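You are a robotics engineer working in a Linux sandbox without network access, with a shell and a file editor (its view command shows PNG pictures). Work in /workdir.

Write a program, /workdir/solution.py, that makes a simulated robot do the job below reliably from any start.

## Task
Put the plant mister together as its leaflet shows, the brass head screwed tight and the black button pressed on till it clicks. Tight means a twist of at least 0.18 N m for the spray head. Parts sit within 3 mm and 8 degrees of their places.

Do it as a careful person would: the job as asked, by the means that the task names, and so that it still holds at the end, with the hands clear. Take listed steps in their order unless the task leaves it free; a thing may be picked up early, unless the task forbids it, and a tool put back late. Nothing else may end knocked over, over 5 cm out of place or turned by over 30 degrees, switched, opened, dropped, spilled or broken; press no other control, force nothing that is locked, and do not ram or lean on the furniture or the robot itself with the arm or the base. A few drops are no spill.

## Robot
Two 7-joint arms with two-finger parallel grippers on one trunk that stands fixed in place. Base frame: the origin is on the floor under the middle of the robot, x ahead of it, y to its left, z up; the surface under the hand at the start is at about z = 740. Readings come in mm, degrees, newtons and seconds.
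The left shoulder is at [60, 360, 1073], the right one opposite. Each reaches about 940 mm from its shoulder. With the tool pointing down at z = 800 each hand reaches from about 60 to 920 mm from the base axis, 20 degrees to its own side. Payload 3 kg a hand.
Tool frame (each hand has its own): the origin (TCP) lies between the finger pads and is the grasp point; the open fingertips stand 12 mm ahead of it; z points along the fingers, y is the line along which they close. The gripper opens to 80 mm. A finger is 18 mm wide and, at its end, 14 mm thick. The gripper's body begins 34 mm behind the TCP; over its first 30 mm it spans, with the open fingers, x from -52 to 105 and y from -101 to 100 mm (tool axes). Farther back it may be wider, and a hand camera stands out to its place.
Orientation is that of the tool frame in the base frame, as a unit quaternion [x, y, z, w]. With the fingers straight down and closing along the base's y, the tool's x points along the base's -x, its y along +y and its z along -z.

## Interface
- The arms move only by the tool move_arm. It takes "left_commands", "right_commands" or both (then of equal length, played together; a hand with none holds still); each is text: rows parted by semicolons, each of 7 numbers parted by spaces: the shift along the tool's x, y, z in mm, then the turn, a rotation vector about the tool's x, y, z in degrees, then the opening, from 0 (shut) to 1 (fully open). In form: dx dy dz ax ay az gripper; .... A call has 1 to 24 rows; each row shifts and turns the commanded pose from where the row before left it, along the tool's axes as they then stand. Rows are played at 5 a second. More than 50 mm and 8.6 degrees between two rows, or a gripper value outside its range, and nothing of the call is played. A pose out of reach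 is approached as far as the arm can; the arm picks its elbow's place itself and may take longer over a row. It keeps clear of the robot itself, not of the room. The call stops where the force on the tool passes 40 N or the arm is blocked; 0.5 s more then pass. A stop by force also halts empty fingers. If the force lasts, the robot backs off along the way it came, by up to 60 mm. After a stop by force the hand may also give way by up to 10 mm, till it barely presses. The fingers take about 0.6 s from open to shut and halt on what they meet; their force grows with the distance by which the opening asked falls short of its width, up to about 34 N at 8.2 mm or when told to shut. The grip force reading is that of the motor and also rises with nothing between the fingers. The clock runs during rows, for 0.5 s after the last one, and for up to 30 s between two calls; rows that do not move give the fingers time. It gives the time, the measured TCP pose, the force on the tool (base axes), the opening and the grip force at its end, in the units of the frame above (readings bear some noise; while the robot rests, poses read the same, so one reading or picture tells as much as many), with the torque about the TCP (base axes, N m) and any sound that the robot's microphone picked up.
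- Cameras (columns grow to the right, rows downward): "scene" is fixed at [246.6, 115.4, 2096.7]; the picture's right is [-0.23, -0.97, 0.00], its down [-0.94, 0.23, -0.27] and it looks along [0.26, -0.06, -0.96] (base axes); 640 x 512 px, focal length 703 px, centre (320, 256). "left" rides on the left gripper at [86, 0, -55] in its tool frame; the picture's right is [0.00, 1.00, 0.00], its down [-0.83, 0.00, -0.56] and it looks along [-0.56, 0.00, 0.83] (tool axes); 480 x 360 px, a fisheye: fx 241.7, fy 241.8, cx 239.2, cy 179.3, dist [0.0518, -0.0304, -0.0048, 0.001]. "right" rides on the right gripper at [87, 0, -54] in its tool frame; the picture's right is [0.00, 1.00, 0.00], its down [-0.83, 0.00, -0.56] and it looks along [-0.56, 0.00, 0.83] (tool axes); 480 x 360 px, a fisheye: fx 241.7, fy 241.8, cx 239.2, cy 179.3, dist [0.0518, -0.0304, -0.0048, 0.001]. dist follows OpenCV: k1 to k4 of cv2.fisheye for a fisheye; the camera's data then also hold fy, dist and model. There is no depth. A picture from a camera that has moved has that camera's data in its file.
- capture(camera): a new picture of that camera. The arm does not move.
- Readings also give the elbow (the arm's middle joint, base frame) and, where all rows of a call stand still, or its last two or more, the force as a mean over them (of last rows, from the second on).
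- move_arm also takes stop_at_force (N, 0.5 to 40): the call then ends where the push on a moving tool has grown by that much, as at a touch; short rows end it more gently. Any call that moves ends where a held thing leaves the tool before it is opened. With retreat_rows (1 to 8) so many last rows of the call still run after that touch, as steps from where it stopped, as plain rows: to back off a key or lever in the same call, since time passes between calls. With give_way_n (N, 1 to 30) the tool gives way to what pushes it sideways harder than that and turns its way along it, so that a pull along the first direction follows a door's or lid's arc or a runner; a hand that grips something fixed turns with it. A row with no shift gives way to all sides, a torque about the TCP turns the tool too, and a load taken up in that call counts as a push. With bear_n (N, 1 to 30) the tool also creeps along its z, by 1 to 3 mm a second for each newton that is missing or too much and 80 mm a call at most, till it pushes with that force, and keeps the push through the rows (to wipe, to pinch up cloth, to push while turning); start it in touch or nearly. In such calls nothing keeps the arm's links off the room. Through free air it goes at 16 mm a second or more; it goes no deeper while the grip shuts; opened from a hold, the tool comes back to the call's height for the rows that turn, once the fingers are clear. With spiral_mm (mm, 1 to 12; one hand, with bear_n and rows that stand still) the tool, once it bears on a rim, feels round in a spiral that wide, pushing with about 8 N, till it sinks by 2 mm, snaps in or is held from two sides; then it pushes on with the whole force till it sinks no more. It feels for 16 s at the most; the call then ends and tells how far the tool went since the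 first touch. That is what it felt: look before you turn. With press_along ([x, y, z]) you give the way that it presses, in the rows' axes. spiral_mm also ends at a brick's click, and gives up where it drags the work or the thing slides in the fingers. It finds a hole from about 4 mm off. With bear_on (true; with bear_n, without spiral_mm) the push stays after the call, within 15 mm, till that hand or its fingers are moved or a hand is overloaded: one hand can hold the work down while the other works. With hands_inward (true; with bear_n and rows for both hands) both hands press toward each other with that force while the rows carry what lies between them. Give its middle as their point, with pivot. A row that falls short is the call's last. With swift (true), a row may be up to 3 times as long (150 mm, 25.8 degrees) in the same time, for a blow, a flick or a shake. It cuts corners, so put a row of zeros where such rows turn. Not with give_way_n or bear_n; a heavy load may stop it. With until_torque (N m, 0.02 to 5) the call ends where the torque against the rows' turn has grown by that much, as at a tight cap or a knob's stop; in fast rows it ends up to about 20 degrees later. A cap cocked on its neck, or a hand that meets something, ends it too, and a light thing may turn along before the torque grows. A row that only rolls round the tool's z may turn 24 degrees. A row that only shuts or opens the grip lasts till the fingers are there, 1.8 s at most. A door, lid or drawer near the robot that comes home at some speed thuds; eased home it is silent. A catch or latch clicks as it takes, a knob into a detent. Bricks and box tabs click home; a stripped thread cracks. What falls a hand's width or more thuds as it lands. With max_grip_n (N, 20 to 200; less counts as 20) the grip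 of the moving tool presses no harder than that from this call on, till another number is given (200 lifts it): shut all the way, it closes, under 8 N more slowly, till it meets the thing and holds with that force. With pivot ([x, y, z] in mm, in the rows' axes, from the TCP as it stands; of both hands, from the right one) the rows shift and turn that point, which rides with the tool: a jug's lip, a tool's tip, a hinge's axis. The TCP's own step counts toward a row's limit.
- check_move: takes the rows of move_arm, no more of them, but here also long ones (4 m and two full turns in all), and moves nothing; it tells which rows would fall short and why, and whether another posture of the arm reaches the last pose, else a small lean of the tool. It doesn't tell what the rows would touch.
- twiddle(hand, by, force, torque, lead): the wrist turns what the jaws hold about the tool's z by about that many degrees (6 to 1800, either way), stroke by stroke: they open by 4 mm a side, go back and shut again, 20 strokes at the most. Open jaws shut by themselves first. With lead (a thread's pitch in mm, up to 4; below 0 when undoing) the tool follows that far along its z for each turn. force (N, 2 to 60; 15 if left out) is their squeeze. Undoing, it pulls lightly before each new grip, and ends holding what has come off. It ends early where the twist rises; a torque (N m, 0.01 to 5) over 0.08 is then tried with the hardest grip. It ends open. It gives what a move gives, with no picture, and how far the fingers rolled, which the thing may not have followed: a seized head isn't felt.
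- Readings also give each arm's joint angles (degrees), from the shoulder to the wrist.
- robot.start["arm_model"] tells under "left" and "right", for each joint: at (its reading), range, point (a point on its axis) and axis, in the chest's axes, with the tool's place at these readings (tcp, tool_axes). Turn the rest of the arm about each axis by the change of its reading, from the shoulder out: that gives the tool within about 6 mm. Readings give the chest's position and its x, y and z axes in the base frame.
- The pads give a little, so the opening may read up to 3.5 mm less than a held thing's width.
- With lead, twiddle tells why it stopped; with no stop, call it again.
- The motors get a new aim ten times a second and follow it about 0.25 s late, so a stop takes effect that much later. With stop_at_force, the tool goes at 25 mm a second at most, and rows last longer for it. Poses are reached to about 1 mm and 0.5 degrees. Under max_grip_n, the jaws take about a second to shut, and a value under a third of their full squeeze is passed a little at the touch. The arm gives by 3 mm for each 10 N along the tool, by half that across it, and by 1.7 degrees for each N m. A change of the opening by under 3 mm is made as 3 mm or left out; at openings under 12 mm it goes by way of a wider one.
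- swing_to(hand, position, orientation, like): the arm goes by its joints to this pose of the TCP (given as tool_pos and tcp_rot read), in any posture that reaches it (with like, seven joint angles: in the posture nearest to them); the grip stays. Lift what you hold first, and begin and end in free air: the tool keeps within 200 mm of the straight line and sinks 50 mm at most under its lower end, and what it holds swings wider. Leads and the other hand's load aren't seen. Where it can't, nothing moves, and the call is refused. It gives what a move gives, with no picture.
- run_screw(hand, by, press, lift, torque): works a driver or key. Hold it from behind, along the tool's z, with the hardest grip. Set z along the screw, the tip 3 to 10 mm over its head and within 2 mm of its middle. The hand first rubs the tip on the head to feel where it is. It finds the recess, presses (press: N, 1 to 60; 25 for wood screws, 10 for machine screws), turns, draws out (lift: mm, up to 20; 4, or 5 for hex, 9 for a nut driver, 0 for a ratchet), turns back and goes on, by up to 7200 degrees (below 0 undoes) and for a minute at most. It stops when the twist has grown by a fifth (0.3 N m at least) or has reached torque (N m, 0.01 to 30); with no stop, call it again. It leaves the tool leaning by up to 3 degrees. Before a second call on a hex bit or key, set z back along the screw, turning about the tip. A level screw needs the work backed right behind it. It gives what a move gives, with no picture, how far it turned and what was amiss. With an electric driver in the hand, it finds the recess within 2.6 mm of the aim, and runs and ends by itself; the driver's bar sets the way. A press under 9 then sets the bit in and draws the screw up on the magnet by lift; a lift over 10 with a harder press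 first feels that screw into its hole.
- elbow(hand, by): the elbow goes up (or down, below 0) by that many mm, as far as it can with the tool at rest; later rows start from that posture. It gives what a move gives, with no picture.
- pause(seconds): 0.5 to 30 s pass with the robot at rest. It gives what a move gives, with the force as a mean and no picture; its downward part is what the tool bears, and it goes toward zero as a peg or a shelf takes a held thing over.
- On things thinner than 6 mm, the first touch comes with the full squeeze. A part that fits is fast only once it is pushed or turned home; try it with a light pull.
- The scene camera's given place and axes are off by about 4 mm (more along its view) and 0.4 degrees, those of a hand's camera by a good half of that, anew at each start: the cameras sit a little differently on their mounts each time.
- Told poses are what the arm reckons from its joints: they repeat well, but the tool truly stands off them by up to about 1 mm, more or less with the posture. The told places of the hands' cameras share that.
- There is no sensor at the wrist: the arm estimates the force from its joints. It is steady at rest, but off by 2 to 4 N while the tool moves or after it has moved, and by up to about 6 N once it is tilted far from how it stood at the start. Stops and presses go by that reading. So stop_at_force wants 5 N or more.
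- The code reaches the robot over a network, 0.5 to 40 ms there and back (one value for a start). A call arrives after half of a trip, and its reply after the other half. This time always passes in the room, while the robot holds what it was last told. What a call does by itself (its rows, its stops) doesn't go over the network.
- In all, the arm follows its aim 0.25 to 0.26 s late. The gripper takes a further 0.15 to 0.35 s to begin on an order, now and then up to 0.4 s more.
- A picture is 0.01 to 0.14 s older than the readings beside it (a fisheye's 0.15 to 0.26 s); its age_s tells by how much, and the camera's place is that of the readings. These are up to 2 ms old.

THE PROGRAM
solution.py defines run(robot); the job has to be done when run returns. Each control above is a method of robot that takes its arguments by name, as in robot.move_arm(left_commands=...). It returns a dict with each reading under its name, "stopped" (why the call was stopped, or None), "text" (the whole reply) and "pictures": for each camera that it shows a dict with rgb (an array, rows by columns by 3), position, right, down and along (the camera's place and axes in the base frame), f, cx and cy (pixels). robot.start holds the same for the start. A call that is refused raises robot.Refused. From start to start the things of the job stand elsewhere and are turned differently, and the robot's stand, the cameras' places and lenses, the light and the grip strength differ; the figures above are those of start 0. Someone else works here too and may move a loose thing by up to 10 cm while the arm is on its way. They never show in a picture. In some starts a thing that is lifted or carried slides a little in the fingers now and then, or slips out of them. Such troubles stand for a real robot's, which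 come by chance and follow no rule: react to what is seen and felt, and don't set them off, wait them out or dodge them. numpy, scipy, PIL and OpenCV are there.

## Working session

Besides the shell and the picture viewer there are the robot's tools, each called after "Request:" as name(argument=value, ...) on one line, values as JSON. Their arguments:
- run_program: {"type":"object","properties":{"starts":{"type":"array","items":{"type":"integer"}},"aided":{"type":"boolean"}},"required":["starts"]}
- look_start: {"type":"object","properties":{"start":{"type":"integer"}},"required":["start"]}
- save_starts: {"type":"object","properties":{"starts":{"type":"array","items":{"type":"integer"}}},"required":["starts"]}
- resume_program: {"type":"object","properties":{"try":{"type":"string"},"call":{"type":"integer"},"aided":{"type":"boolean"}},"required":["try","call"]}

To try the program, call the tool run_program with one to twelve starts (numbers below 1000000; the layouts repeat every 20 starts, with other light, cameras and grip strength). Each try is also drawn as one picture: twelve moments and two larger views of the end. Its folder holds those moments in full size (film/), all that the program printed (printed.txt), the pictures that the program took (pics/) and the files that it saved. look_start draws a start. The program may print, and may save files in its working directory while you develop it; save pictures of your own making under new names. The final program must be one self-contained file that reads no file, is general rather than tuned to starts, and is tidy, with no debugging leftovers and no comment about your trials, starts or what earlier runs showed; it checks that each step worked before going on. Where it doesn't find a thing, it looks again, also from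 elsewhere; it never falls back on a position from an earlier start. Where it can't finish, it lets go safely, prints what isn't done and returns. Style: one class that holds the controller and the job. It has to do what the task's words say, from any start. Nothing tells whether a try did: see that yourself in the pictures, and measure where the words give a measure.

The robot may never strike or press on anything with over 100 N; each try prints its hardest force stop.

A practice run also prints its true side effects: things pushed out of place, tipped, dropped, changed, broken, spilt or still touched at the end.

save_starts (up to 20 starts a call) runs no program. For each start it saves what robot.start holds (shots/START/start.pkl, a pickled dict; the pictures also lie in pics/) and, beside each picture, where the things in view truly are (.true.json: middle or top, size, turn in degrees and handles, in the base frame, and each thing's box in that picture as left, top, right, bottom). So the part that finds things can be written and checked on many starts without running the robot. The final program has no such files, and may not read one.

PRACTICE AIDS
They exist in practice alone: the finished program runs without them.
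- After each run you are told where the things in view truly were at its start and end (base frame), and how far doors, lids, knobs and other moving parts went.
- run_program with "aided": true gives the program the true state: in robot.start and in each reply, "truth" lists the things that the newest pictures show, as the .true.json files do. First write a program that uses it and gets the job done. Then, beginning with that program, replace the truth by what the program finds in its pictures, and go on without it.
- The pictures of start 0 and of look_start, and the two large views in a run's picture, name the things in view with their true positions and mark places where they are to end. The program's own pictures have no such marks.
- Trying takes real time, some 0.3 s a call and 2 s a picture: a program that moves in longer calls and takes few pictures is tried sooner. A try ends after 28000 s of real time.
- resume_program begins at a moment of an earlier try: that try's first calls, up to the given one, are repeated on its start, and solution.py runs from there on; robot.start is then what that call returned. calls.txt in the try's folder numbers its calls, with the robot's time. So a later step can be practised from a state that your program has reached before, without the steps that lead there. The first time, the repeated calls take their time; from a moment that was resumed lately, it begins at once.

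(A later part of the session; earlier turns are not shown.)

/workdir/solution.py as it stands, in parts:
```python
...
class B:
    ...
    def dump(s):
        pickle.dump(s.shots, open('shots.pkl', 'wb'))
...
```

View /tmp/a.png

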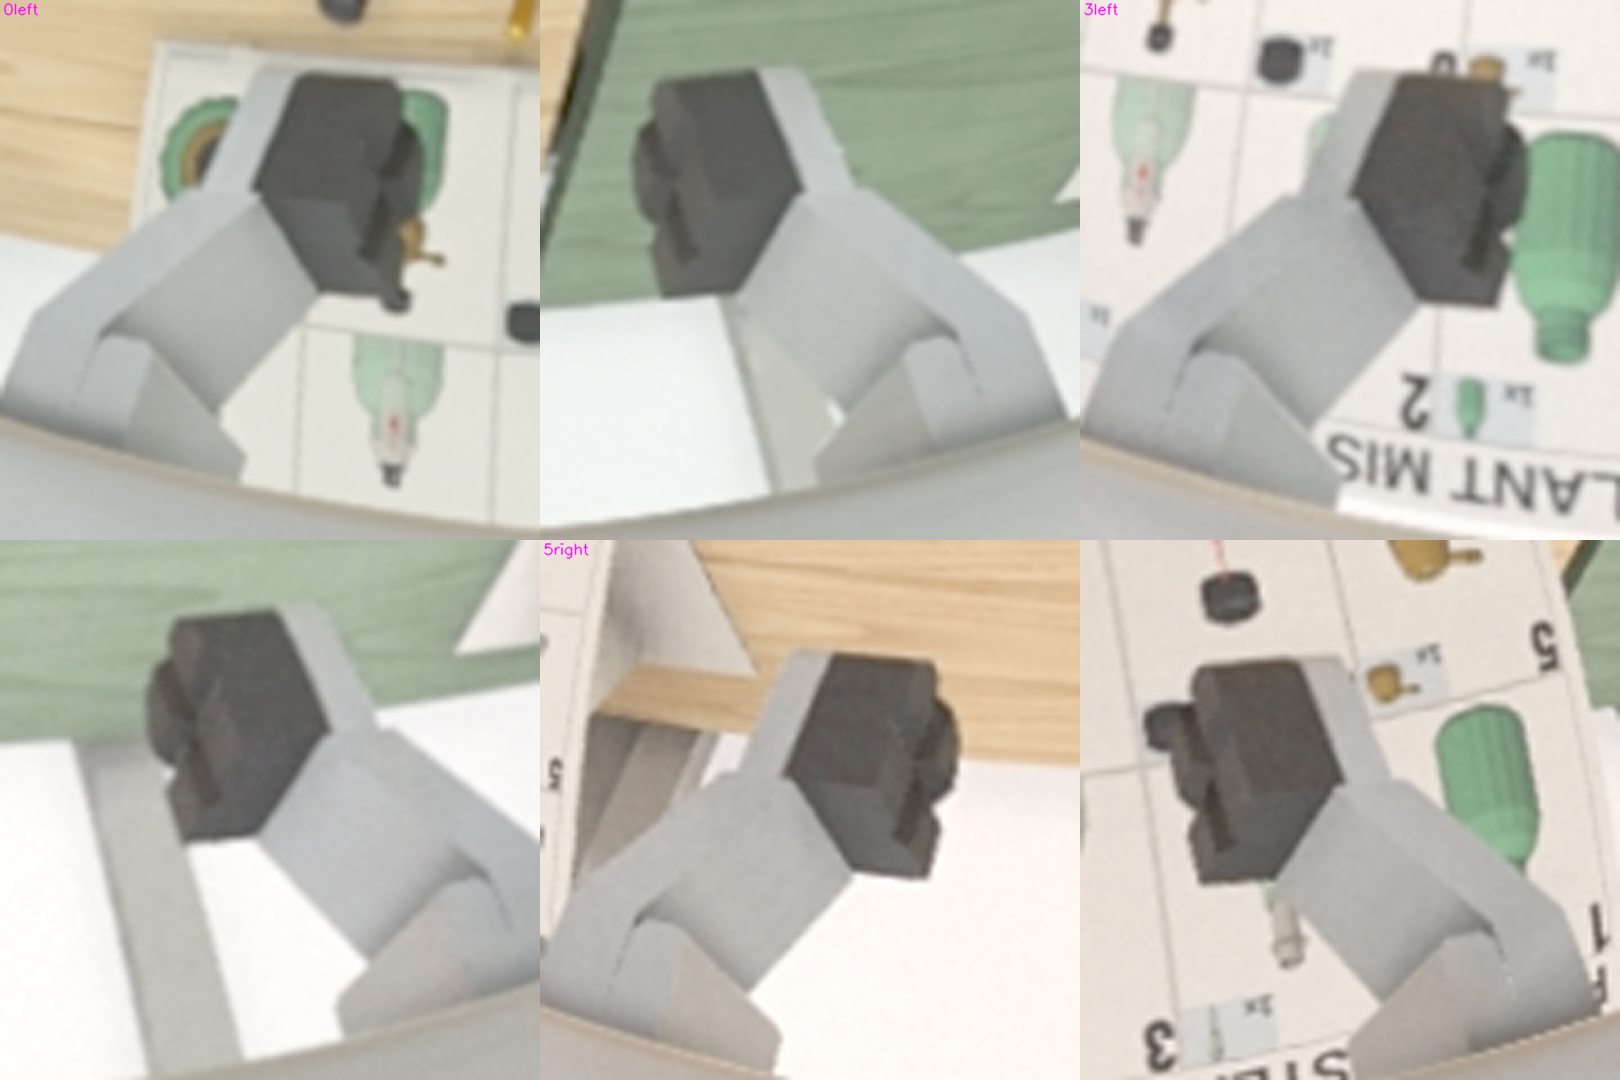

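```bash
cd /workdir; python - <<'E'
import pickle,sys,json,glob,numpy as np,cv2
for s in range(20):
    T={}
    for f in glob.glob(f'shots/{s}/pics/*.true.json'):
        for t in json.load(open(f))['things']: T[t['name']]=t
    if s==0: print(list(T))
    l=T.get('mister leaflet')
    out=[]
    for k in ('mister bottle','spray head','thumb button','pump barrel','pump plunger'):
        if k not in T: out.append('-'); continue
        p=np.array(T[k]['centre'][:2]); e=''
        if l:
            a=np.radians(l['yaw']); n=np.array([-np.sin(a),np.cos(a)]); e=int((np.array(l['centre'][:2])-p)@n-96)
        out.append(f"{k.split()[1][:4]} {p.astype(int)} e{e}")
    print(s,*out, T['mister bottle']['foot_top_z'][0], l and l['centre'])
E
grep -m3 -n "leaflet" -r runs/012_start0/pics/*.json shots/*/pics/*.true.json | cut -c1-100 | head -3
```

```text
['mister bottle', 'pump barrel', 'pump spring', 'pump plunger', 'spray head', 'thumb button', 'corner post', 'clear pane', 'post holder', 'pane holder']
0 bott [594 -36] e head [ 522 -145] e butt [753  20] e barr [649 225] e plun [692 136] e 740.0 None
1 bott [600 149] e head [722 -47] e butt [ 789 -202] e barr [724 272] e plun [756 178] e 740.0 None
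2 bott [ 626 -205] e head [ 550 -299] e butt [561 -68] e barr [649 -22] e plun [ 654 -121] e 740.0 None
3 bott [487 132] e head [691 -55] e butt [ 650 -134] e barr [667 137] e plun [640  41] e 740.0 None
4 bott [685 141] e110 head [ 668 -158] e117 butt [447 -66] e341 barr [646  41] e146 plun [614 -53] e174 740.0 [886.0, -29.0, 873.0]
5 bott [473 183] e288 head [484  13] e310 butt [558 -37] e247 barr [639 121] e137 plun [645  22] e150 740.0 [892.0, 45.0, 873.0]
6 bott [500 -18] e285 head [ 534 -124] e266 butt [ 593 -258] e227 barr [648 117] e120 plun [608  26] e172 740.0 [896.0, -92.0, 873.0]
7 bott [ 598 -101] e head [ 640 -324] e butt [ 711 -131] e barr [519  89] e plun [555  -3] e 740.0 None
8 bott [668  62] e head [ 531 -107] e butt [577  -3] e barr [741 259] e plun [714 164] e 740.0 None
9 bott [ 654 -205] e head [ 594 -298] e butt [614   7] e barr [507  82] e plun [466  -8] e 740.0 None
10 bott [670  92] e head [ 733 -164] e butt [756 -10] e barr [593 268] e plun [636 178] e 740.0 None
11 bott [547 -19] e head [ 633 -123] e butt [683 -38] e barr [578 205] e plun [612 111] e 740.0 None
12 bott [563  17] e head [607 -97] e butt [ 617 -174] e barr [757 162] e plun [755  63] e 740.0 None
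13 bott [611 -92] e270 head [ 786 -256] e110 butt [ 774 -132] e111 barr [780 151] e80 plun [747  57] e121 740.0 [971.0, -5.0, 873.0]
14 bott [537 -45] e head [ 595 -218] e butt [630 -56] e barr [724 162] e plun [742  65] e 740.0 None
15 bott [689 -19] e head [ 638 -122] e butt [ 689 -265] e barr [524 114] e plun [570  26] e 740.0 None
16 bott [641 -79] e120 head [ 562 -169] e202 butt [ 668 -194] e97 barr [608 119] e146 plun [638  25] e120 740.0 [855.0, 4.0, 873.0]
17 bott [630  21] e147 head [ 591 -155] e195 butt [555  -4] e223 barr [666 222] e101 plun [665 123] e107 740.0 [876.0, -19.0, 873.0]
18 bott [699 241] e head [641  47] e butt [ 703 -295] e barr [602 214] e plun [605 115] e 740.0 None
19 bott [ 701 -335] e head [773  71] e butt [ 683 -183] e barr [665  38] e plun [694 -57] e 740.0 None
shots/13/pics/000_left.true.json:1:{"time_s": 0.0, "things": [{"name": "mister bottle", "centre": [6
shots/13/pics/000_right.true.json:1:{"time_s": 0.0, "things": [{"name": "mister bottle", "centre": [
shots/13/pics/000_scene.true.json:1:{"time_s": 0.0, "things": [{"name": "mister bottle", "centre": [
```

```bash
cd /workdir
cat > dev/v1.py <<'E'
import pickle
import numpy as np
from scipy.spatial.transform import Rotation

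TABLE = 740.0
SHOULDER = {'left': np.array([60.0, 360.0]), 'right': np.array([60.0, -360.0])}
PARK = {'left': (380, 480, 1050), 'right': (380, -480, 1050)}
TRAVEL = 1010.0
NAMES = dict(bottle='mister bottle', barrel='pump barrel', spring='pump spring', plunger='pump plunger', head='spray head', button='thumb button', holder='pump parts holder')
GRIP = dict(bottle=108, barrel=123, spring=32, plunger=60, head=20, button=13.5)
WIDTH = dict(bottle=27, barrel=18, spring=12, plunger=9, head=37, button=25)
HEIGHT = dict(bottle=115, barrel=122, spring=32, plunger=62, head=32, button=15)
BOXES = [(-9, 9, 0, 14, -12, 12, 1), (-12, 12, 0, 28, -35, -12, 1), (-22, 22, -101, 101, -110, -35, 0), (-52, -30, -15, 15, -80, -45, 0),
         (75, 103, -15, 15, -85, -47, 0), (22, 75, -15, 15, -100, -70, 0), (-45, 45, -45, 45, -200, -110, 0)]

class Setback(Exception):
    pass

def axes(yaw, lean=0.0):
    return Rotation.from_euler('ZY', [yaw, 180 + lean], degrees=True).as_matrix()

def unit(deg):
    return np.array([np.cos(np.radians(deg)), np.sin(np.radians(deg)), 0.0])

def wrap(a, period=360):
    return (a + period / 2) % period - period / 2

class Job:
    def __init__(self, robot):
        self.robot = robot
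        self.state = dict(robot.start)
        self.opening = {'left': 1.0, 'right': 1.0}
        self.yaw = {'left': 0.0, 'right': 0.0}
        self.truth = {}; self.log = []; self.tag = 'start'; self.n = 0
        self.note(robot.start, 'start')

    def note(self, rep, kind):
        self.state.update(rep)
        tr = {}
        for t in rep.get('truth') or []:
            for k, v in NAMES.items():
                if t['name'] == v: tr[k] = t
        self.truth.update(tr)
        self.log.append(dict(n=self.n, kind=kind, tag=self.tag, truth=tr, stopped=rep.get('stopped'), heard=rep.get('heard'), text=rep.get('text'), pictures=rep.get('pictures'),
                             **{k: v for k, v in self.state.items() if k.startswith(('left_', 'right_', 'time'))}))
        self.n += 1
        return rep

    def look(self, cam, tag):
        self.tag = tag
        return self.note(self.robot.capture(camera=cam), 'capture')

    def pose(self, hand):
        R = Rotation.from_quat(self.state[hand + '_tcp_rot']).as_matrix()
        yaw = np.degrees(np.arctan2(-R[0, 1], R[1, 1]))
        yaw = self.yaw[hand] + wrap(yaw - self.yaw[hand])
        lean = np.degrees(np.arctan2(R[2, 0] * -1, -R[2, 2])) * -1
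        return np.array(self.state[hand + '_tool_pos'], float), yaw, lean, R

    def play(self, hand, rows, **options):
        text = '; '.join(' '.join(f'{v:.3f}' for v in [*row, self.opening[hand]]) for row in rows)
        return self.note(self.robot.move_arm(**{hand + '_commands': text}, **options), 'move')

    def move(self, hand, to=None, yaw=None, lean=None, opening=None, step=40.0, soft=False, **options):
        if opening is not None: self.opening[hand] = opening
        p, y0, l0, R = self.pose(hand)
        to = p if to is None else np.array(to, float)
        yaw = y0 if yaw is None else yaw
        lean = l0 if lean is None else lean
        n = int(np.ceil(max(np.linalg.norm(to - p) / step, np.hypot(yaw - y0, lean - l0) / 8, 1)))
        rows = []
        for i in range(1, n + 1):
            N = axes(y0 + (yaw - y0) * i / n, l0 + (lean - l0) * i / n)
            rows.append([*(R.T @ (to - p) / n), *Rotation.from_matrix(R.T @ N).as_rotvec(degrees=True)])
            R = N
        for k in range(0, n, 24):
            rep = self.play(hand, rows[k:k + 24], **options)
            self.yaw[hand] = y0 + (yaw - y0) * min(k + 24, n) / n
            if rep['stopped']:
                if soft: return rep
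                raise Setback(rep['stopped'])
        if not soft and np.linalg.norm(self.pose(hand)[0] - to) > 4: raise Setback(f'short {to} {self.pose(hand)[:3]}')
        return rep

    def roll(self, hand, by, step=20.0, **options):
        n = int(np.ceil(abs(by) / step))
        rep = self.play(hand, [[0, 0, 0, 0, 0, by / n]] * n, **options)
        self.yaw[hand] -= by / 2 if rep['stopped'] else by
        self.yaw[hand] = self.pose(hand)[1]
        return rep

    def jaws(self, hand, opening):
        self.opening[hand] = opening
        return self.play(hand, [[0] * 6])[hand + '_width']

    def travel(self, hand, to, yaw, lean=0.0, opening=None):
        p = self.pose(hand)[0]
        if p[2] < TRAVEL - 5: self.move(hand, [*p[:2], TRAVEL])
        self.move(hand, [to[0], to[1], max(TRAVEL, to[2])], yaw, lean, opening)
        if to[2] < TRAVEL: self.move(hand, to)

    def park(self, hand):
        if np.linalg.norm(self.pose(hand)[0] - PARK[hand]) > 10:
            self.travel(hand, np.array(PARK[hand], float), 0.0, 0.0, 1.0)

    def base(self, name):
        t = self.truth[name]
        p = np.array([*t['centre'][:2], t['foot_top_z'][0]], float)
        if name == 'head': p -= 11 * unit(t['yaw'] + 180)
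        return p

    def heading(self, hand, p):
        d = p[:2] - SHOULDER[hand]
        return np.degrees(np.arctan2(d[1], d[0]))

    def reach(self, hand, p):
        return np.linalg.norm(p[:2] - SHOULDER[hand])

    def columns(self, skip):
        out = []
        for k in GRIP:
            if k in skip: continue
            p = self.base(k)
            if k == 'bottle': out += [(p, 0, 0, 0, 29, p[2] + 85), (p, 0, 0, 0, 14, p[2] + 115)]
            else: out.append((p, 0, 0, 0, max(WIDTH[k] / 2, 6), p[2] + HEIGHT[k]))
            if k == 'head': out.append((p + 20 * unit(self.truth[k]['yaw'] + 180), self.truth[k]['yaw'], 18, 0, 3, p[2] + 26))
        out.append((self.holder[0], self.holder[1], 75, 30, 0, TABLE + 42))
        return out

    def clearance(self, p, yaw, lean, width, skip):
        pts = []
        for x0, x1, y0, y1, z0, z1, finger in BOXES:
            g = np.stack(np.meshgrid(*[np.linspace(a, b, int((b - a) / 12) + 2) for a, b in ((x0, x1), (y0, y1), (z0, z1))]), -1).reshape(-1, 3)
            pts += [g + [0, width / 2, 0], (g + [0, width / 2, 0]) * [1, -1, 1]] if finger else [g]
        pts = p + np.concatenate(pts) @ axes(yaw, lean).T
        best = 1e9
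        for c, a, hl, hw, r, top in self.columns(skip):
            d = pts - c
            flat = np.hypot(np.maximum(abs(d @ unit(a)) - hl, 0), np.maximum(abs(d @ unit(a + 90)) - hw, 0)) - r
            best = min(best, np.hypot(np.maximum(flat, 0), np.maximum(pts[:, 2] - top, 0)).min())
        return best

    def pick(self, name, hand):
        self.park('left' if hand == 'right' else 'right')
        opening = min(1, (WIDTH[name] + 26) / 80)
        for k in range(4):
            p = self.base(name) + [0, 0, GRIP[name]]
            h = self.heading(hand, p)
            cands = []
            for yaw in h + np.arange(-100, 101, 10.0):
                cost = abs(yaw - h / 2) / 20
                if name == 'head':
                    off = abs(wrap(self.truth[name]['yaw'] - yaw, 180))
                    if off > 40: continue
                    cost += off / 20
                c = self.clearance(p, yaw, 0, opening * 80, [name] + (['holder'] if 0 else []))
                cands.append((min(c, 20) - cost, yaw, c))
            _, yaw, c = max(cands)
            self.tag = f'to {name}'
            hover = p + [0, 0, 45]
            if k == 0: self.travel(hand, hover, yaw, 0, opening)
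            else: self.move(hand, [*self.pose(hand)[0][:2], 960]); self.move(hand, [*p[:2], 960], yaw); self.move(hand, hover)
            self.look(hand, f'hover {name}')
            q = self.base(name) + [0, 0, GRIP[name]]
            if np.linalg.norm(q - p) < 5: break
            print('MOVED', name, p, q)
        self.tag = f'grasp {name}'
        self.move(hand, q, step=15)
        w = self.jaws(hand, 0)
        print(f'pick {name} {hand} yaw {yaw:.0f} clear {c:.0f} w {w}')
        if abs(w - WIDTH[name]) > 4: raise Setback('missed')

    def arm_for(self, name):
        return min(SHOULDER, key=lambda h: max(self.reach(h, self.base(name)), self.reach(h, self.base('bottle'))) - (40 if h == 'right' and name in ('head', 'button') else 0))

    def hold_heading(self, p):
        best = []
        for h in np.arange(-100, -14, 10.0):
            c = min(self.clearance(np.array([*p[:2], 813]) - b * unit(h), h, -62, 80, ['bottle', 'barrel', 'spring', 'plunger', 'head']) for b in (7, 55))
            best.append((min(c, 25) - abs(h + 55) / 10, h, c))
        return max(best)[1:]

    def stand_bottle(self):
        p = self.base('bottle')
        if max(self.reach(h, p) for h in SHOULDER) < 745 and self.hold_heading(p)[1] > 12: return
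        hand = min(SHOULDER, key=lambda h: self.reach(h, p))
        spots = []
        for x in range(480, 680, 20):
            for y in range(-160, 161, 20):
                q = np.array([x, y, TABLE])
                if max(self.reach(h, q) for h in SHOULDER) > 730: continue
                gap = min(np.linalg.norm(self.base(k)[:2] - q[:2]) for k in GRIP if k != 'bottle')
                if gap > 100: spots.append((min(gap, 140) - np.linalg.norm(q - p) / 5, x, y))
        for _, x, y in sorted(spots)[::-1]:
            q = np.array([x, y, TABLE])
            if self.hold_heading(q)[1] > 20: break
        self.pick('bottle', hand)
        self.tag = 'carry bottle'
        self.travel(hand, q + [0, 0, 108 + 10], self.yaw[hand])
        self.look(hand, 'held bottle')
        self.move(hand, q + [0, 0, 108], step=4)
        self.jaws(hand, 0.7)
        self.move(hand, q + [0, 0, 170])
        self.look(hand, 'after bottle')
        print('bottle', p, '->', self.base('bottle'))

    def insert(self, name, entry, release):
        hand = self.arm_for(name)
        self.pick(name, hand)
        self.tag = f'lift {name}'
        p = self.pose(hand)[0]
        self.move(hand, [*p[:2], TRAVEL], step=30)
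        self.look(hand, f'lifted {name}')
        for k in range(3):
            b = self.base('bottle')
            yaw = self.heading(hand, b) / 2
            self.tag = f'carry {name}'
            self.move(hand, [*b[:2], TRAVEL], yaw, step=30)
            self.move(hand, [*b[:2], TABLE + entry + 25 + GRIP[name]], step=30)
            self.look(hand, f'over {name}')
            if np.linalg.norm(self.base('bottle') - b) < 5: break
            print('MOVED bottle', b, self.base('bottle'))
        off = self.base(name) - self.pose(hand)[0]
        print(f'   {name} in hand', np.round(off + [0, 0, GRIP[name]], 1), 'tilt', self.truth[name]['tilt'], 'w', self.state[hand + '_width'])
        b = self.base('bottle')
        self.tag = f'insert {name}'
        self.move(hand, b + [0, 0, entry + 6] - off)
        self.look(hand, f'entry {name}')
        rep = self.move(hand, b + [0, 0, release] - off, step=5, soft=True, stop_at_force=10)
        if name == 'button' and not rep.get('heard'):
            rep = self.play(hand, [[0] * 6] * 8, bear_n=20)
        z = self.pose(hand)[0][2]
        self.jaws(hand, (WIDTH[name] + 20) / 80)
        self.move(hand, [*b[:2], TABLE + entry + 70])
        self.look(hand, f'after {name}')
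        print(f'   {name} z {z} stop {rep["stopped"]} heard {rep.get("heard")} ->', self.base(name) - self.base('bottle'), 'tilt', self.truth[name]['tilt'])
        if np.linalg.norm((self.base(name) - self.base('bottle'))[:2]) > 4: raise Setback('not in')
        return hand

    def screw(self):
        self.park('left')
        b = self.base('bottle')
        heading = self.hold_heading(b)[0]
        h = self.heading('right', b)
        nozzle = self.truth['head']['yaw'] + 180
        left = 1080 + (nozzle - heading) % 360
        print('screw', left, 'bottle yaw', self.truth['bottle']['yaw'], 'head', self.truth['head']['yaw'])
        for rnd in range(3):
            while left > 1:
                turn = min(180, left)
                yaw = h + 130 + wrap(nozzle - h - 130, 180)
                yaw = min(yaw, h + 180)
                self.tag = 'to stroke'
                if np.linalg.norm(self.pose('right')[0][:2] - b[:2]) > 30: self.travel('right', b + [0, 0, 180], yaw, 0, 0.75)
                else:
                    self.roll('right', self.yaw['right'] - yaw)
                self.look('right', 'stroke')
                b = self.base('bottle')
                self.move('right', b + [0, 0, 139.5], yaw, 0, step=15)
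                w0 = self.jaws('right', 0)
                rep = self.roll('right', turn, step=15, bear_n=10)
                w1 = rep['right_width']
                self.jaws('right', 0.75)
                self.move('right', b + [0, 0, 180], lean=0, soft=True)
                self.move('right', b + [0, 0, 180], lean=0)
                left -= turn; nozzle -= turn
                t = self.truth
                print(f"   w {w0} {w1} z {rep['right_tool_pos'][2]} M {rep['right_moment'][2]} head {t['head']['foot_top_z'][0]} {wrap(t['head']['yaw'] + 180 - nozzle):.0f} rel {(t['head']['yaw'] - t['bottle']['yaw']) % 360} bottle {t['bottle']['centre'][:2]} {t['bottle']['yaw']} {rep['stopped']}")
            self.tag = 'hold'
            self.move('right', b + [0, 0, 180], heading + 180, 0)
            self.look('right', 'before hold')
            b = self.base('bottle')
            self.move('right', b + [0, 0, 260])
            at = b + [0, 0, 73]
            self.travel('left', at - 150 * unit(heading) + [0, 0, 150], heading, -62, 1.0)
            self.move('left', at - 55 * unit(heading) + [0, 0, 30])
            self.look('left', 'hold view')
            self.move('left', at - 55 * unit(heading), step=15)
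            self.move('left', at - 7 * unit(heading), step=15)
            wl = self.jaws('left', 0)
            self.move('right', b + [0, 0, 180])
            self.look('right', 'held view')
            b = self.base('bottle')
            self.move('right', b + [0, 0, 139.5], step=15)
            self.play('right', [[0] * 6] * 4, bear_n=6)
            w = self.jaws('right', 0)
            y0 = self.pose('right')[1]
            for k in range(2):
                rep = self.play('right', [[0] * 6] * 4 + [[0, 0, 0, 0, 0, 1]] * 20, bear_n=18, until_torque=0.35)
                if rep['stopped']: break
            print('   tighten wl', wl, 'w', w, rep['right_width'], 'turned', round(y0 - self.pose('right')[1], 1), rep['right_moment'], rep['stopped'])
            nozzle -= y0 - self.pose('right')[1]
            self.jaws('right', 0.75)
            self.move('right', b + [0, 0, 200], soft=True)
            self.move('right', b + [0, 0, 260], lean=0)
            self.jaws('left', 1)
            self.move('left', at - 55 * unit(heading), step=15)
            self.move('left', at - 150 * unit(heading) + [0, 0, 150])
            self.park('left')
            if rep['stopped']: return
            left = (nozzle - heading) % 360
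            self.move('right', b + [0, 0, 180])

    def run(self):
        for hand in SHOULDER: self.park(hand)
        self.look('scene', 'survey')
        for hand, s in (('left', 1), ('right', -1)):
            for to, yaw, lean in (((590, 170 * s, 1030), -10 * s, 10), ((560, 20 * s, 1030), 10 * s, 10)):
                self.travel(hand, np.array(to, float), yaw, lean)
                self.look(hand, 'survey')
            self.park(hand)
        a, b = self.base('barrel'), self.base('plunger')
        self.holder = ((a + b) / 2, np.degrees(np.arctan2(*(b - a)[1::-1])))
        self.stand_bottle()
        self.insert('barrel', 115, 10)
        self.insert('spring', 132, 113)
        self.insert('plunger', 132, 110.5)
        self.insert('head', 172, 120)
        self.screw()
        hand = self.insert('button', 172, 162)
        self.park(hand)

def run(robot):
    job = Job(robot)
    try:
        job.run()
        print('DONE', job.state['time'])
    except Exception as e:
        import traceback
        print('FAIL', job.tag, repr(e)[:300], traceback.format_exc()[-400:] if not isinstance(e, Setback) else '')
        for hand in SHOULDER: job.look(hand, 'fail')
        job.look('scene', 'fail')
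        for k, t in job.truth.items(): print('  ', k, t['centre'], t['yaw'], t['tilt'])
    pickle.dump(job.log, open('log.pkl', 'wb'))
E
python - <<'E'
import sys; sys.path.insert(0,'/workdir/dev')
from v1 import *
R=axes(30,-62); print(R[:,2], np.degrees(np.arctan2(R[2,0]*-1,-R[2,2]))*-1)
E
cp dev/v1.py solution.py
```

```text
[ 0.76465505  0.4414738  -0.46947156] -62.0
```

Request:
run_program(starts=[0,2], aided=true)

```text
start 0: the program ran to its end; ended at 251 s after 189 calls; force stops 0; side effects: none; picture: runs/014_start0/film.png
truly, at the start (base frame, mm): mister bottle middle [594.0, -36.0, 797.0], turned 178.0 degrees; pump barrel middle [649.0, 225.0, 807.0], turned -63.0 degrees; pump spring middle [669.0, 180.0, 788.0], turned -63.0 degrees; pump plunger middle [692.0, 136.0, 793.0], turned -63.0 degrees; spray head middle [522.0, -145.0, 756.0], turned 89.0 degrees; thumb button middle [753.0, 20.0, 748.0], turned -58.0 degrees; corner post middle [487.0, -310.0, 819.0], turned 0.0 degrees; corner post middle [487.0, -360.0, 819.0], turned -90.0 degrees; corner post middle [487.0, -410.0, 819.0], turned -90.0 degrees; clear pane middle [637.0, -319.0, 803.0], turned 0.0 degrees; clear pane middle [637.0, -363.0, 803.0], turned 0.0 degrees; corner post middle [487.0, -460.0, 819.0], turned 180.0 degrees; post holder middle [487.0, -385.0, 753.0], turned -90.0 degrees; clear pane middle [637.0, -407.0, 803.0], turned 0.0 degrees; clear pane middle [637.0, -451.0, 803.0], turned 0.0 degrees; pane holder middle [637.0, -385.0, 753.0], turned -90.0 degrees
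truly, at the end (base frame, mm): mister bottle middle [598.0, -26.0, 797.0], turned -67.0 degrees; pump plunger middle [598.0, -26.0, 881.0], turned 48.0 degrees; spray head middle [605.0, -34.0, 861.0], turned 130.0 degrees; thumb button middle [598.0, -25.0, 911.0], turned -31.0 degrees; pump parts holder middle [669.0, 181.0, 761.0], turned -63.0 degrees; clear pane middle [637.0, -319.0, 803.0], turned 0.0 degrees; corner post middle [487.0, -310.0, 819.0], turned 0.0 degrees; mister leaflet middle [897.0, 98.0, 873.0], turned -92.0 degrees; clear pane middle [637.0, -363.0, 803.0], turned 0.0 degrees; corner post middle [487.0, -360.0, 819.0], turned -90.0 degrees; clear pane middle [637.0, -407.0, 803.0], turned 0.0 degrees; pane holder middle [637.0, -385.0, 753.0], turned -90.0 degrees; corner post middle [487.0, -410.0, 819.0], turned -90.0 degrees; post holder middle [487.0, -385.0, 753.0], turned -90.0 degrees
pick barrel left yaw -3 clear 54 w 18.3
   barrel in hand [-0.4  0.4 -1.1] tilt 2 w 18.3
   barrel z 873.5 stop None heard None -> [ 0.  0. 10.] tilt 0
pick spring left yaw -6 clear 10 w 10.7
   spring in hand [ 2.  -0.4  0.2] tilt 1 w 10.7
   spring z 884.6 stop None heard None -> [ 0. -1. 78.] tilt 0
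pick plunger left yaw -10 clear 28 w 9.0
   plunger in hand [ 0.2 -0.4  0.1] tilt 0 w 9.0
   plunger z 909.7 stop None heard None -> [  0.   1. 110.] tilt 0
pick head right yaw 86 clear 42 w 36.2
   head in hand [ 0.8  0.1 -0.4] tilt 0 w 36.2
   head z 879.8 stop None heard None -> [ -0.59929567   0.5812497  112.        ] tilt 0
screw 1329.0 bottle yaw 178.0 head 19.0
   w 33.1 32.8 z 881.1 M 0.1 head 851.0 0 rel 22.0 bottle [594.0, -35.0] 177.0 None
   w 32.5 32.5 z 880.3 M 0.14 head 850.0 0 rel 204.0 bottle [594.0, -34.0] 175.0 None
   w 31.6 31.6 z 880.5 M 0.32 head 849.0 0 rel 29.0 bottle [594.0, -32.0] 170.0 None
   w 31.0 30.7 z 880.9 M 0.2 head 847.0 0 rel 211.0 bottle [594.0, -31.0] 168.0 None
   w 30.7 30.4 z 879.8 M 0.02 head 846.0 0 rel 32.0 bottle [594.0, -31.0] 167.0 None
   w 29.9 29.6 z 880.4 M 0.22 head 845.0 0 rel 213.0 bottle [594.0, -30.0] 166.0 None
   w 29.3 27.3 z 884.1 M 0.25 head 845.0 1 rel 198.0 bottle [596.0, -28.0] 2.0 None
   w 29.0 27.8 z 882.9 M 0.02 head 845.0 0 rel 197.0 bottle [598.0, -26.0] -67.0 None
   tighten wl 55.7 w 31.0 30.2 turned 1.3 [-0.01, 0.09, 0.05] stopped in row 7 (right hand): the torque grew by the amount asked; the commanded pose is now the measured one
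pick button right yaw -11 clear 22 w 24.1
   button in hand [0.6 0.6 1.4] tilt 0 w 24.1
FAIL entry button Setback('short [598. -26. 982.] (array([597. , -27.7, 971.1]), np.float64(15.985084833796304), np.float64(-0.1613249178540903))') 
   bottle [598.0, -26.0, 797.0] -67.0 0
   barrel [597.0, -26.0, 811.0] 37.0 0
   spring [598.0, -26.0, 834.0] 41.0 0
   plunger [598.0, -26.0, 881.0] 48.0 0
   head [605.0, -34.0, 861.0] 130.0 0
   button [598.0, -25.0, 911.0] -31.0 0
   holder [669.0, 181.0, 761.0] -63.0 0

start 2: the program ran to its end; ended at 191 s after 159 calls; force stops 0; side effects: none; picture: runs/014_start2/film.png
truly, at the start (base frame, mm): mister bottle middle [626.0, -205.0, 797.0], turned -109.0 degrees; pump barrel middle [649.0, -22.0, 807.0], turned -86.0 degrees; pump spring middle [651.0, -71.0, 788.0], turned -86.0 degrees; pump plunger middle [654.0, -121.0, 793.0], turned -86.0 degrees; spray head middle [550.0, -299.0, 756.0], turned 178.0 degrees; thumb button middle [561.0, -68.0, 748.0], turned 161.0 degrees; corner post middle [487.0, -510.0, 819.0], turned 0.0 degrees; corner post middle [487.0, -560.0, 819.0], turned -90.0 degrees; pump parts holder middle [651.0, -71.0, 761.0], turned -86.0 degrees; corner post middle [487.0, -610.0, 819.0], turned -90.0 degrees; clear pane middle [637.0, -519.0, 803.0], turned 0.0 degrees; post holder middle [487.0, -585.0, 753.0], turned -90.0 degrees; corner post middle [487.0, -660.0, 819.0], turned -180.0 degrees; clear pane middle [637.0, -563.0, 803.0], turned 0.0 degrees; clear pane middle [637.0, -607.0, 803.0], turned 0.0 degrees; pane holder middle [637.0, -585.0, 753.0], turned -90.0 degrees
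truly, at the end (base frame, mm): mister bottle middle [487.0, -157.0, 797.0], turned -170.0 degrees; pump plunger middle [486.0, -157.0, 881.0], turned -146.0 degrees; spray head middle [494.0, -166.0, 861.0], turned 130.0 degrees; thumb button middle [561.0, -68.0, 748.0], turned 161.0 degrees; pump parts holder middle [651.0, -71.0, 761.0], turned -86.0 degrees; mister leaflet middle [844.0, -90.0, 873.0], turned -92.0 degrees; corner post middle [487.0, -510.0, 819.0], turned 0.0 degrees; clear pane middle [637.0, -519.0, 803.0], turned 0.0 degrees; corner post middle [487.0, -560.0, 819.0], turned -90.0 degrees
pick bottle right yaw 5 clear 44 w 28.5
bottle [ 626. -205.  740.] -> [ 481. -160.  740.]
pick barrel right yaw 20 clear 53 w 18.5
   barrel in hand [-0.4  0.4 -0.2] tilt 1 w 18.5
   barrel z 873.3 stop stopped in row 23 (right hand): the force on the tool changed by as much as was asked; the commanded pose now lies on the row's line, as far along as the tool got heard None -> [ 0.  0. 10.] tilt 0
pick spring right yaw 36 clear 10 w 10.8
   spring in hand [ 0.2  0.2 -0.1] tilt 0 w 10.8
   spring z 885.2 stop None heard None -> [-1.  0. 78.] tilt 0
pick plunger right yaw 12 clear 28 w 9.1
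   plunger in hand [0.2 0.4 0.5] tilt 1 w 9.1
   plunger z 910.3 stop None heard None -> [ -1.   0. 110.] tilt 0
pick head right yaw -3 clear 26 w 36.0
   head in hand [0.4 0.  0.6] tilt 0 w 36.0
   head z 878.9 stop None heard None -> [  0.28192929  -0.4744616  112.        ] tilt 0
screw 1143.0 bottle yaw -109.0 head -167.0
   w 34.2 34.1 z 878.5 M -0.08 head 851.0 0 rel 124.0 bottle [482.0, -160.0] -111.0 None
   w 33.8 33.7 z 878.1 M -0.1 head 850.0 -1 rel 305.0 bottle [482.0, -160.0] -113.0 None
   w 32.6 32.5 z 879.2 M -0.06 head 849.0 -1 rel 127.0 bottle [482.0, -159.0] -115.0 None
   w 32.1 31.9 z 878.5 M -0.18 head 847.0 -1 rel 308.0 bottle [483.0, -160.0] -116.0 None
   w 31.5 31.4 z 878.5 M -0.03 head 846.0 -1 rel 134.0 bottle [484.0, -158.0] -122.0 None
   w 30.6 30.4 z 878.6 M 0.01 head 845.0 -1 rel 317.0 bottle [485.0, -158.0] -125.0 None
   w 30.0 29.1 z 880.6 M 0.01 head 845.0 0 rel 300.0 bottle [487.0, -157.0] -170.0 None
FAIL before hold Setback('short [ 451.64668147 -114.86755563  843.        ] (array([437.6, -97.8, 870.9]), np.float64(-49.9138995266464), np.float64(-61.84797477342803))') 
   bottle [487.0, -157.0, 797.0] -170.0 0
   barrel [486.0, -157.0, 811.0] -154.0 0
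   spring [486.0, -156.0, 834.0] -171.0 0
   plunger [486.0, -157.0, 881.0] -146.0 0
   head [494.0, -166.0, 861.0] 130.0 0
   button [561.0, -68.0, 748.0] 161.0 0
   holder [651.0, -71.0, 761.0] -86.0 0
```

```bash
cd /workdir; cat > dev/lg.py <<'E'
import pickle,sys
L=pickle.load(open(sys.argv[1]+'/log.pkl','rb'))
a,b=int(sys.argv[2]),int(sys.argv[3]); parts=sys.argv[4].split(',') if len(sys.argv)>4 else []
for e in L[a:b]:
    s=f"{e['n']} {e['kind'][0]} {e['tag']} t{e['time']}"
    for h in (sys.argv[5].split(',') if len(sys.argv)>5 else ('left','right')):
        s+=f" |{h[0]} {e[h+'_tool_pos']} w{e[h+'_width']} F{e[h+'_force']} M{e[h+'_moment']}"
    for p in parts:
        t=e['truth'].get(p)
        if t: s+=f" {p}{[int(v) for v in t['centre']]} y{t['yaw']:.0f} t{t['tilt']}"
    print(s.replace(', ',','),(e['stopped'] or '')[:80],e['heard'] or '')
E
python dev/lg.py runs/014_start0 148 166 head,bottle; python - <<'E'
import pickle
L=pickle.load(open('/workdir/runs/014_start2/log.pkl','rb'))
print(L[-4]['text'])
E
```

```text
148 m before hold t198.4 |l [381.2,479.5,1051.4] w80.0 F[1.8,-1.3,-1.1] M[0.01,0.2,0.21] |r [598.0,-26.4,1000.3] w59.7 F[-0.1,-0.5,-0.2] M[-0.13,0.07,0.19] head[605,-35,861] y130 t0 bottle[598,-26,797] y-67 t0  
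149 m before hold t202.5 |l [501.0,88.9,1010.1] w80.0 F[3.6,-0.9,-1.5] M[-0.15,0.26,-0.13] |r [598.0,-26.8,1000.5] w59.7 F[0.2,-1.3,-0.1] M[0.07,0.2,0.01] head[605,-35,861] y130 t0 bottle[598,-26,797] y-67 t0  
150 m before hold t203.4 |l [500.5,89.2,963.2] w80.0 F[4.1,-1.8,-0.8] M[0.14,0.3,-0.22] |r [597.4,-26.5,1000.6] w59.7 F[-1.2,-0.7,0.6] M[0.1,-0.04,0.1] head[605,-35,861] y130 t0 bottle[598,-26,797] y-67 t0  
151 m before hold t204.8 |l [562.5,15.5,842.4] w80.0 F[3.4,-0.9,-0.1] M[-0.05,0.18,-0.3] |r [597.9,-26.6,1001.0] w59.7 F[-1.2,-0.4,-1.1] M[-0.06,-0.07,-0.05] head[605,-35,861] y130 t0 bottle[598,-26,797] y-67 t0  
152 c hold view t204.8 |l [562.5,15.5,842.4] w80.0 F[3.4,-0.9,-0.1] M[-0.05,0.18,-0.3] |r [597.9,-26.6,1001.0] w59.7 F[-1.2,-0.4,-1.1] M[-0.06,-0.07,-0.05] head[605,-35,861] y130 t0 bottle[598,-26,797] y-67 t0  
153 m hold view t205.8 |l [563.2,16.2,812.9] w80.0 F[3.4,0.8,0.4] M[0.05,0.41,-0.13] |r [597.8,-26.5,1000.5] w59.7 F[-1.1,0.1,-1.1] M[-0.05,-0.03,0.08] head[605,-35,861] y130 t0 bottle[598,-26,797] y-67 t0  
154 m hold view t207.3 |l [592.5,-20.4,813.5] w80.0 F[3.2,-0.2,-1.6] M[-0.23,0.3,-0.28] |r [597.8,-26.6,1000.3] w59.7 F[-1.1,0.2,-0.7] M[-0.11,0.01,0.1] head[605,-35,861] y130 t0 bottle[598,-26,797] y-67 t0  
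155 m hold view t209.1 |l [592.6,-20.0,813.5] w55.7 F[3.3,0.0,-2.1] M[-0.26,0.32,-0.32] |r [597.9,-26.5,1000.4] w59.7 F[-1.1,0.3,-0.6] M[-0.12,0.0,0.1] head[605,-35,861] y130 t0 bottle[598,-26,797] y-67 t0  
156 m hold view t210.3 |l [592.6,-19.9,813.5] w55.7 F[2.9,0.5,-1.5] M[-0.27,0.33,-0.3] |r [598.4,-26.2,920.7] w59.7 F[-1.5,0.7,-0.8] M[-0.04,-0.04,0.06] head[605,-35,861] y130 t0 bottle[597,-26,797] y-67 t0  
157 c held view t210.3 |l [592.6,-19.9,813.5] w55.7 F[2.9,0.5,-1.5] M[-0.27,0.33,-0.3] |r [598.4,-26.2,920.7] w59.7 F[-1.5,0.7,-0.8] M[-0.04,-0.04,0.06] head[605,-35,861] y130 t0 bottle[597,-26,797] y-67 t0  
158 m held view t211.5 |l [592.5,-19.9,813.5] w55.7 F[3.2,-0.2,-2.2] M[-0.28,0.33,-0.31] |r [596.7,-25.2,878.9] w59.7 F[0.7,0.9,0.4] M[-0.3,0.13,0.21] head[605,-35,861] y130 t0 bottle[597,-26,798] y-67 t0  
159 m held view t212.8 |l [592.6,-20.0,813.5] w55.7 F[3.5,0.1,-2.2] M[-0.26,0.32,-0.32] |r [597.6,-24.9,877.0] w59.7 F[-0.3,-0.2,5.6] M[-0.05,0.05,0.1] head[605,-35,861] y130 t0 bottle[597,-26,797] y-67 t0  
160 m held view t214.6 |l [592.9,-19.5,813.4] w55.7 F[5.0,0.6,-2.6] M[-0.21,0.15,-0.2] |r [596.7,-25.3,877.4] w31.0 F[-3.3,-2.3,8.1] M[0.11,0.17,-0.03] head[605,-35,861] y130 t0 bottle[598,-26,798] y-67 t0  
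161 m held view t216.6 |l [593.1,-19.3,813.4] w55.7 F[3.8,0.5,-2.2] M[-0.15,0.2,-0.11] |r [597.0,-25.0,878.8] w30.2 F[-1.7,-1.2,1.9] M[-0.01,0.09,0.05] head[605,-34,861] y129 t0 bottle[598,-26,798] y-67 t0 stopped in row 7 (right hand): the torque grew by the amount asked; the commande 
162 m held view t218.2 |l [593.0,-19.3,813.4] w55.7 F[2.9,-0.7,-2.1] M[-0.14,0.15,-0.1] |r [596.8,-25.0,878.6] w59.7 F[0.1,0.0,-1.1] M[-0.01,0.04,0.04] head[605,-34,861] y130 t0 bottle[598,-26,798] y-67 t0  
163 m held view t219.1 |l [593.1,-19.3,813.5] w55.7 F[2.8,-0.7,-2.3] M[-0.16,0.14,-0.1] |r [597.3,-25.8,938.6] w59.7 F[-0.9,0.2,-0.6] M[-0.04,0.05,0.06] head[605,-34,861] y130 t0 bottle[598,-26,798] y-67 t0  
164 m held view t220.1 |l [593.1,-19.2,813.5] w55.7 F[2.8,-1.1,-2.4] M[-0.2,0.14,-0.1] |r [597.4,-26.4,999.3] w59.7 F[0.9,-0.6,-1.4] M[0.13,0.2,0.11] head[605,-34,861] y130 t0 bottle[598,-26,798] y-67 t0  
165 m held view t221.2 |l [593.1,-19.2,813.5] w79.8 F[3.0,-0.7,-2.2] M[-0.17,0.19,-0.1] |r [597.4,-26.6,999.9] w59.7 F[1.2,-0.9,-0.7] M[0.06,0.24,0.1] head[605,-35,861] y130 t0 bottle[598,-26,797] y-67 t0  
time: 190.9
left_tool_pos: [437.6, -97.8, 870.9]
left_tcp_rot: [0.362, 0.778, -0.217, 0.466]
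left_force: [-0.4, 0.1, 0.1]
left_moment: [0.15, -0.08, -0.17]
left_width: 80.0
left_gripper_force: 0.2
left_joint angles: [146.9, -79.8, -107.4, 133.6, -163.9, 46.1, 90.7]
left_elbow: [366.9, 466.1, 1104.9]
left hand out of reach, approached as far as the arm can: row 4 (row 4: joint 5 at its end (1 is at the shoulder); short by 36.0 mm and 0.0 degrees)
right_tool_pos: [487.7, -157.5, 1000.0]
right_tcp_rot: [0.907, -0.422, 0.0, 0.001]
right_force: [-0.8, -1.2, -1.2]
right_moment: [0.11, 0.07, 0.02]
right_width: 60.0
right_gripper_force: 0.2
right_joint angles: [60.7, -8.9, -35.0, 138.3, -6.8, 49.4, -99.7]
right_elbow: [109.9, -367.9, 1396.0]
left joints allow a turn about the tool's z of: [300.0, -40.0]
chest position: [-0.0, -0.0, 1072.9]
chest axes: [[1.0, -0.0001, 0.0001], [0.0001, 1.0, -0.0001], [-0.0001, 0.0001, 1.0]]
```

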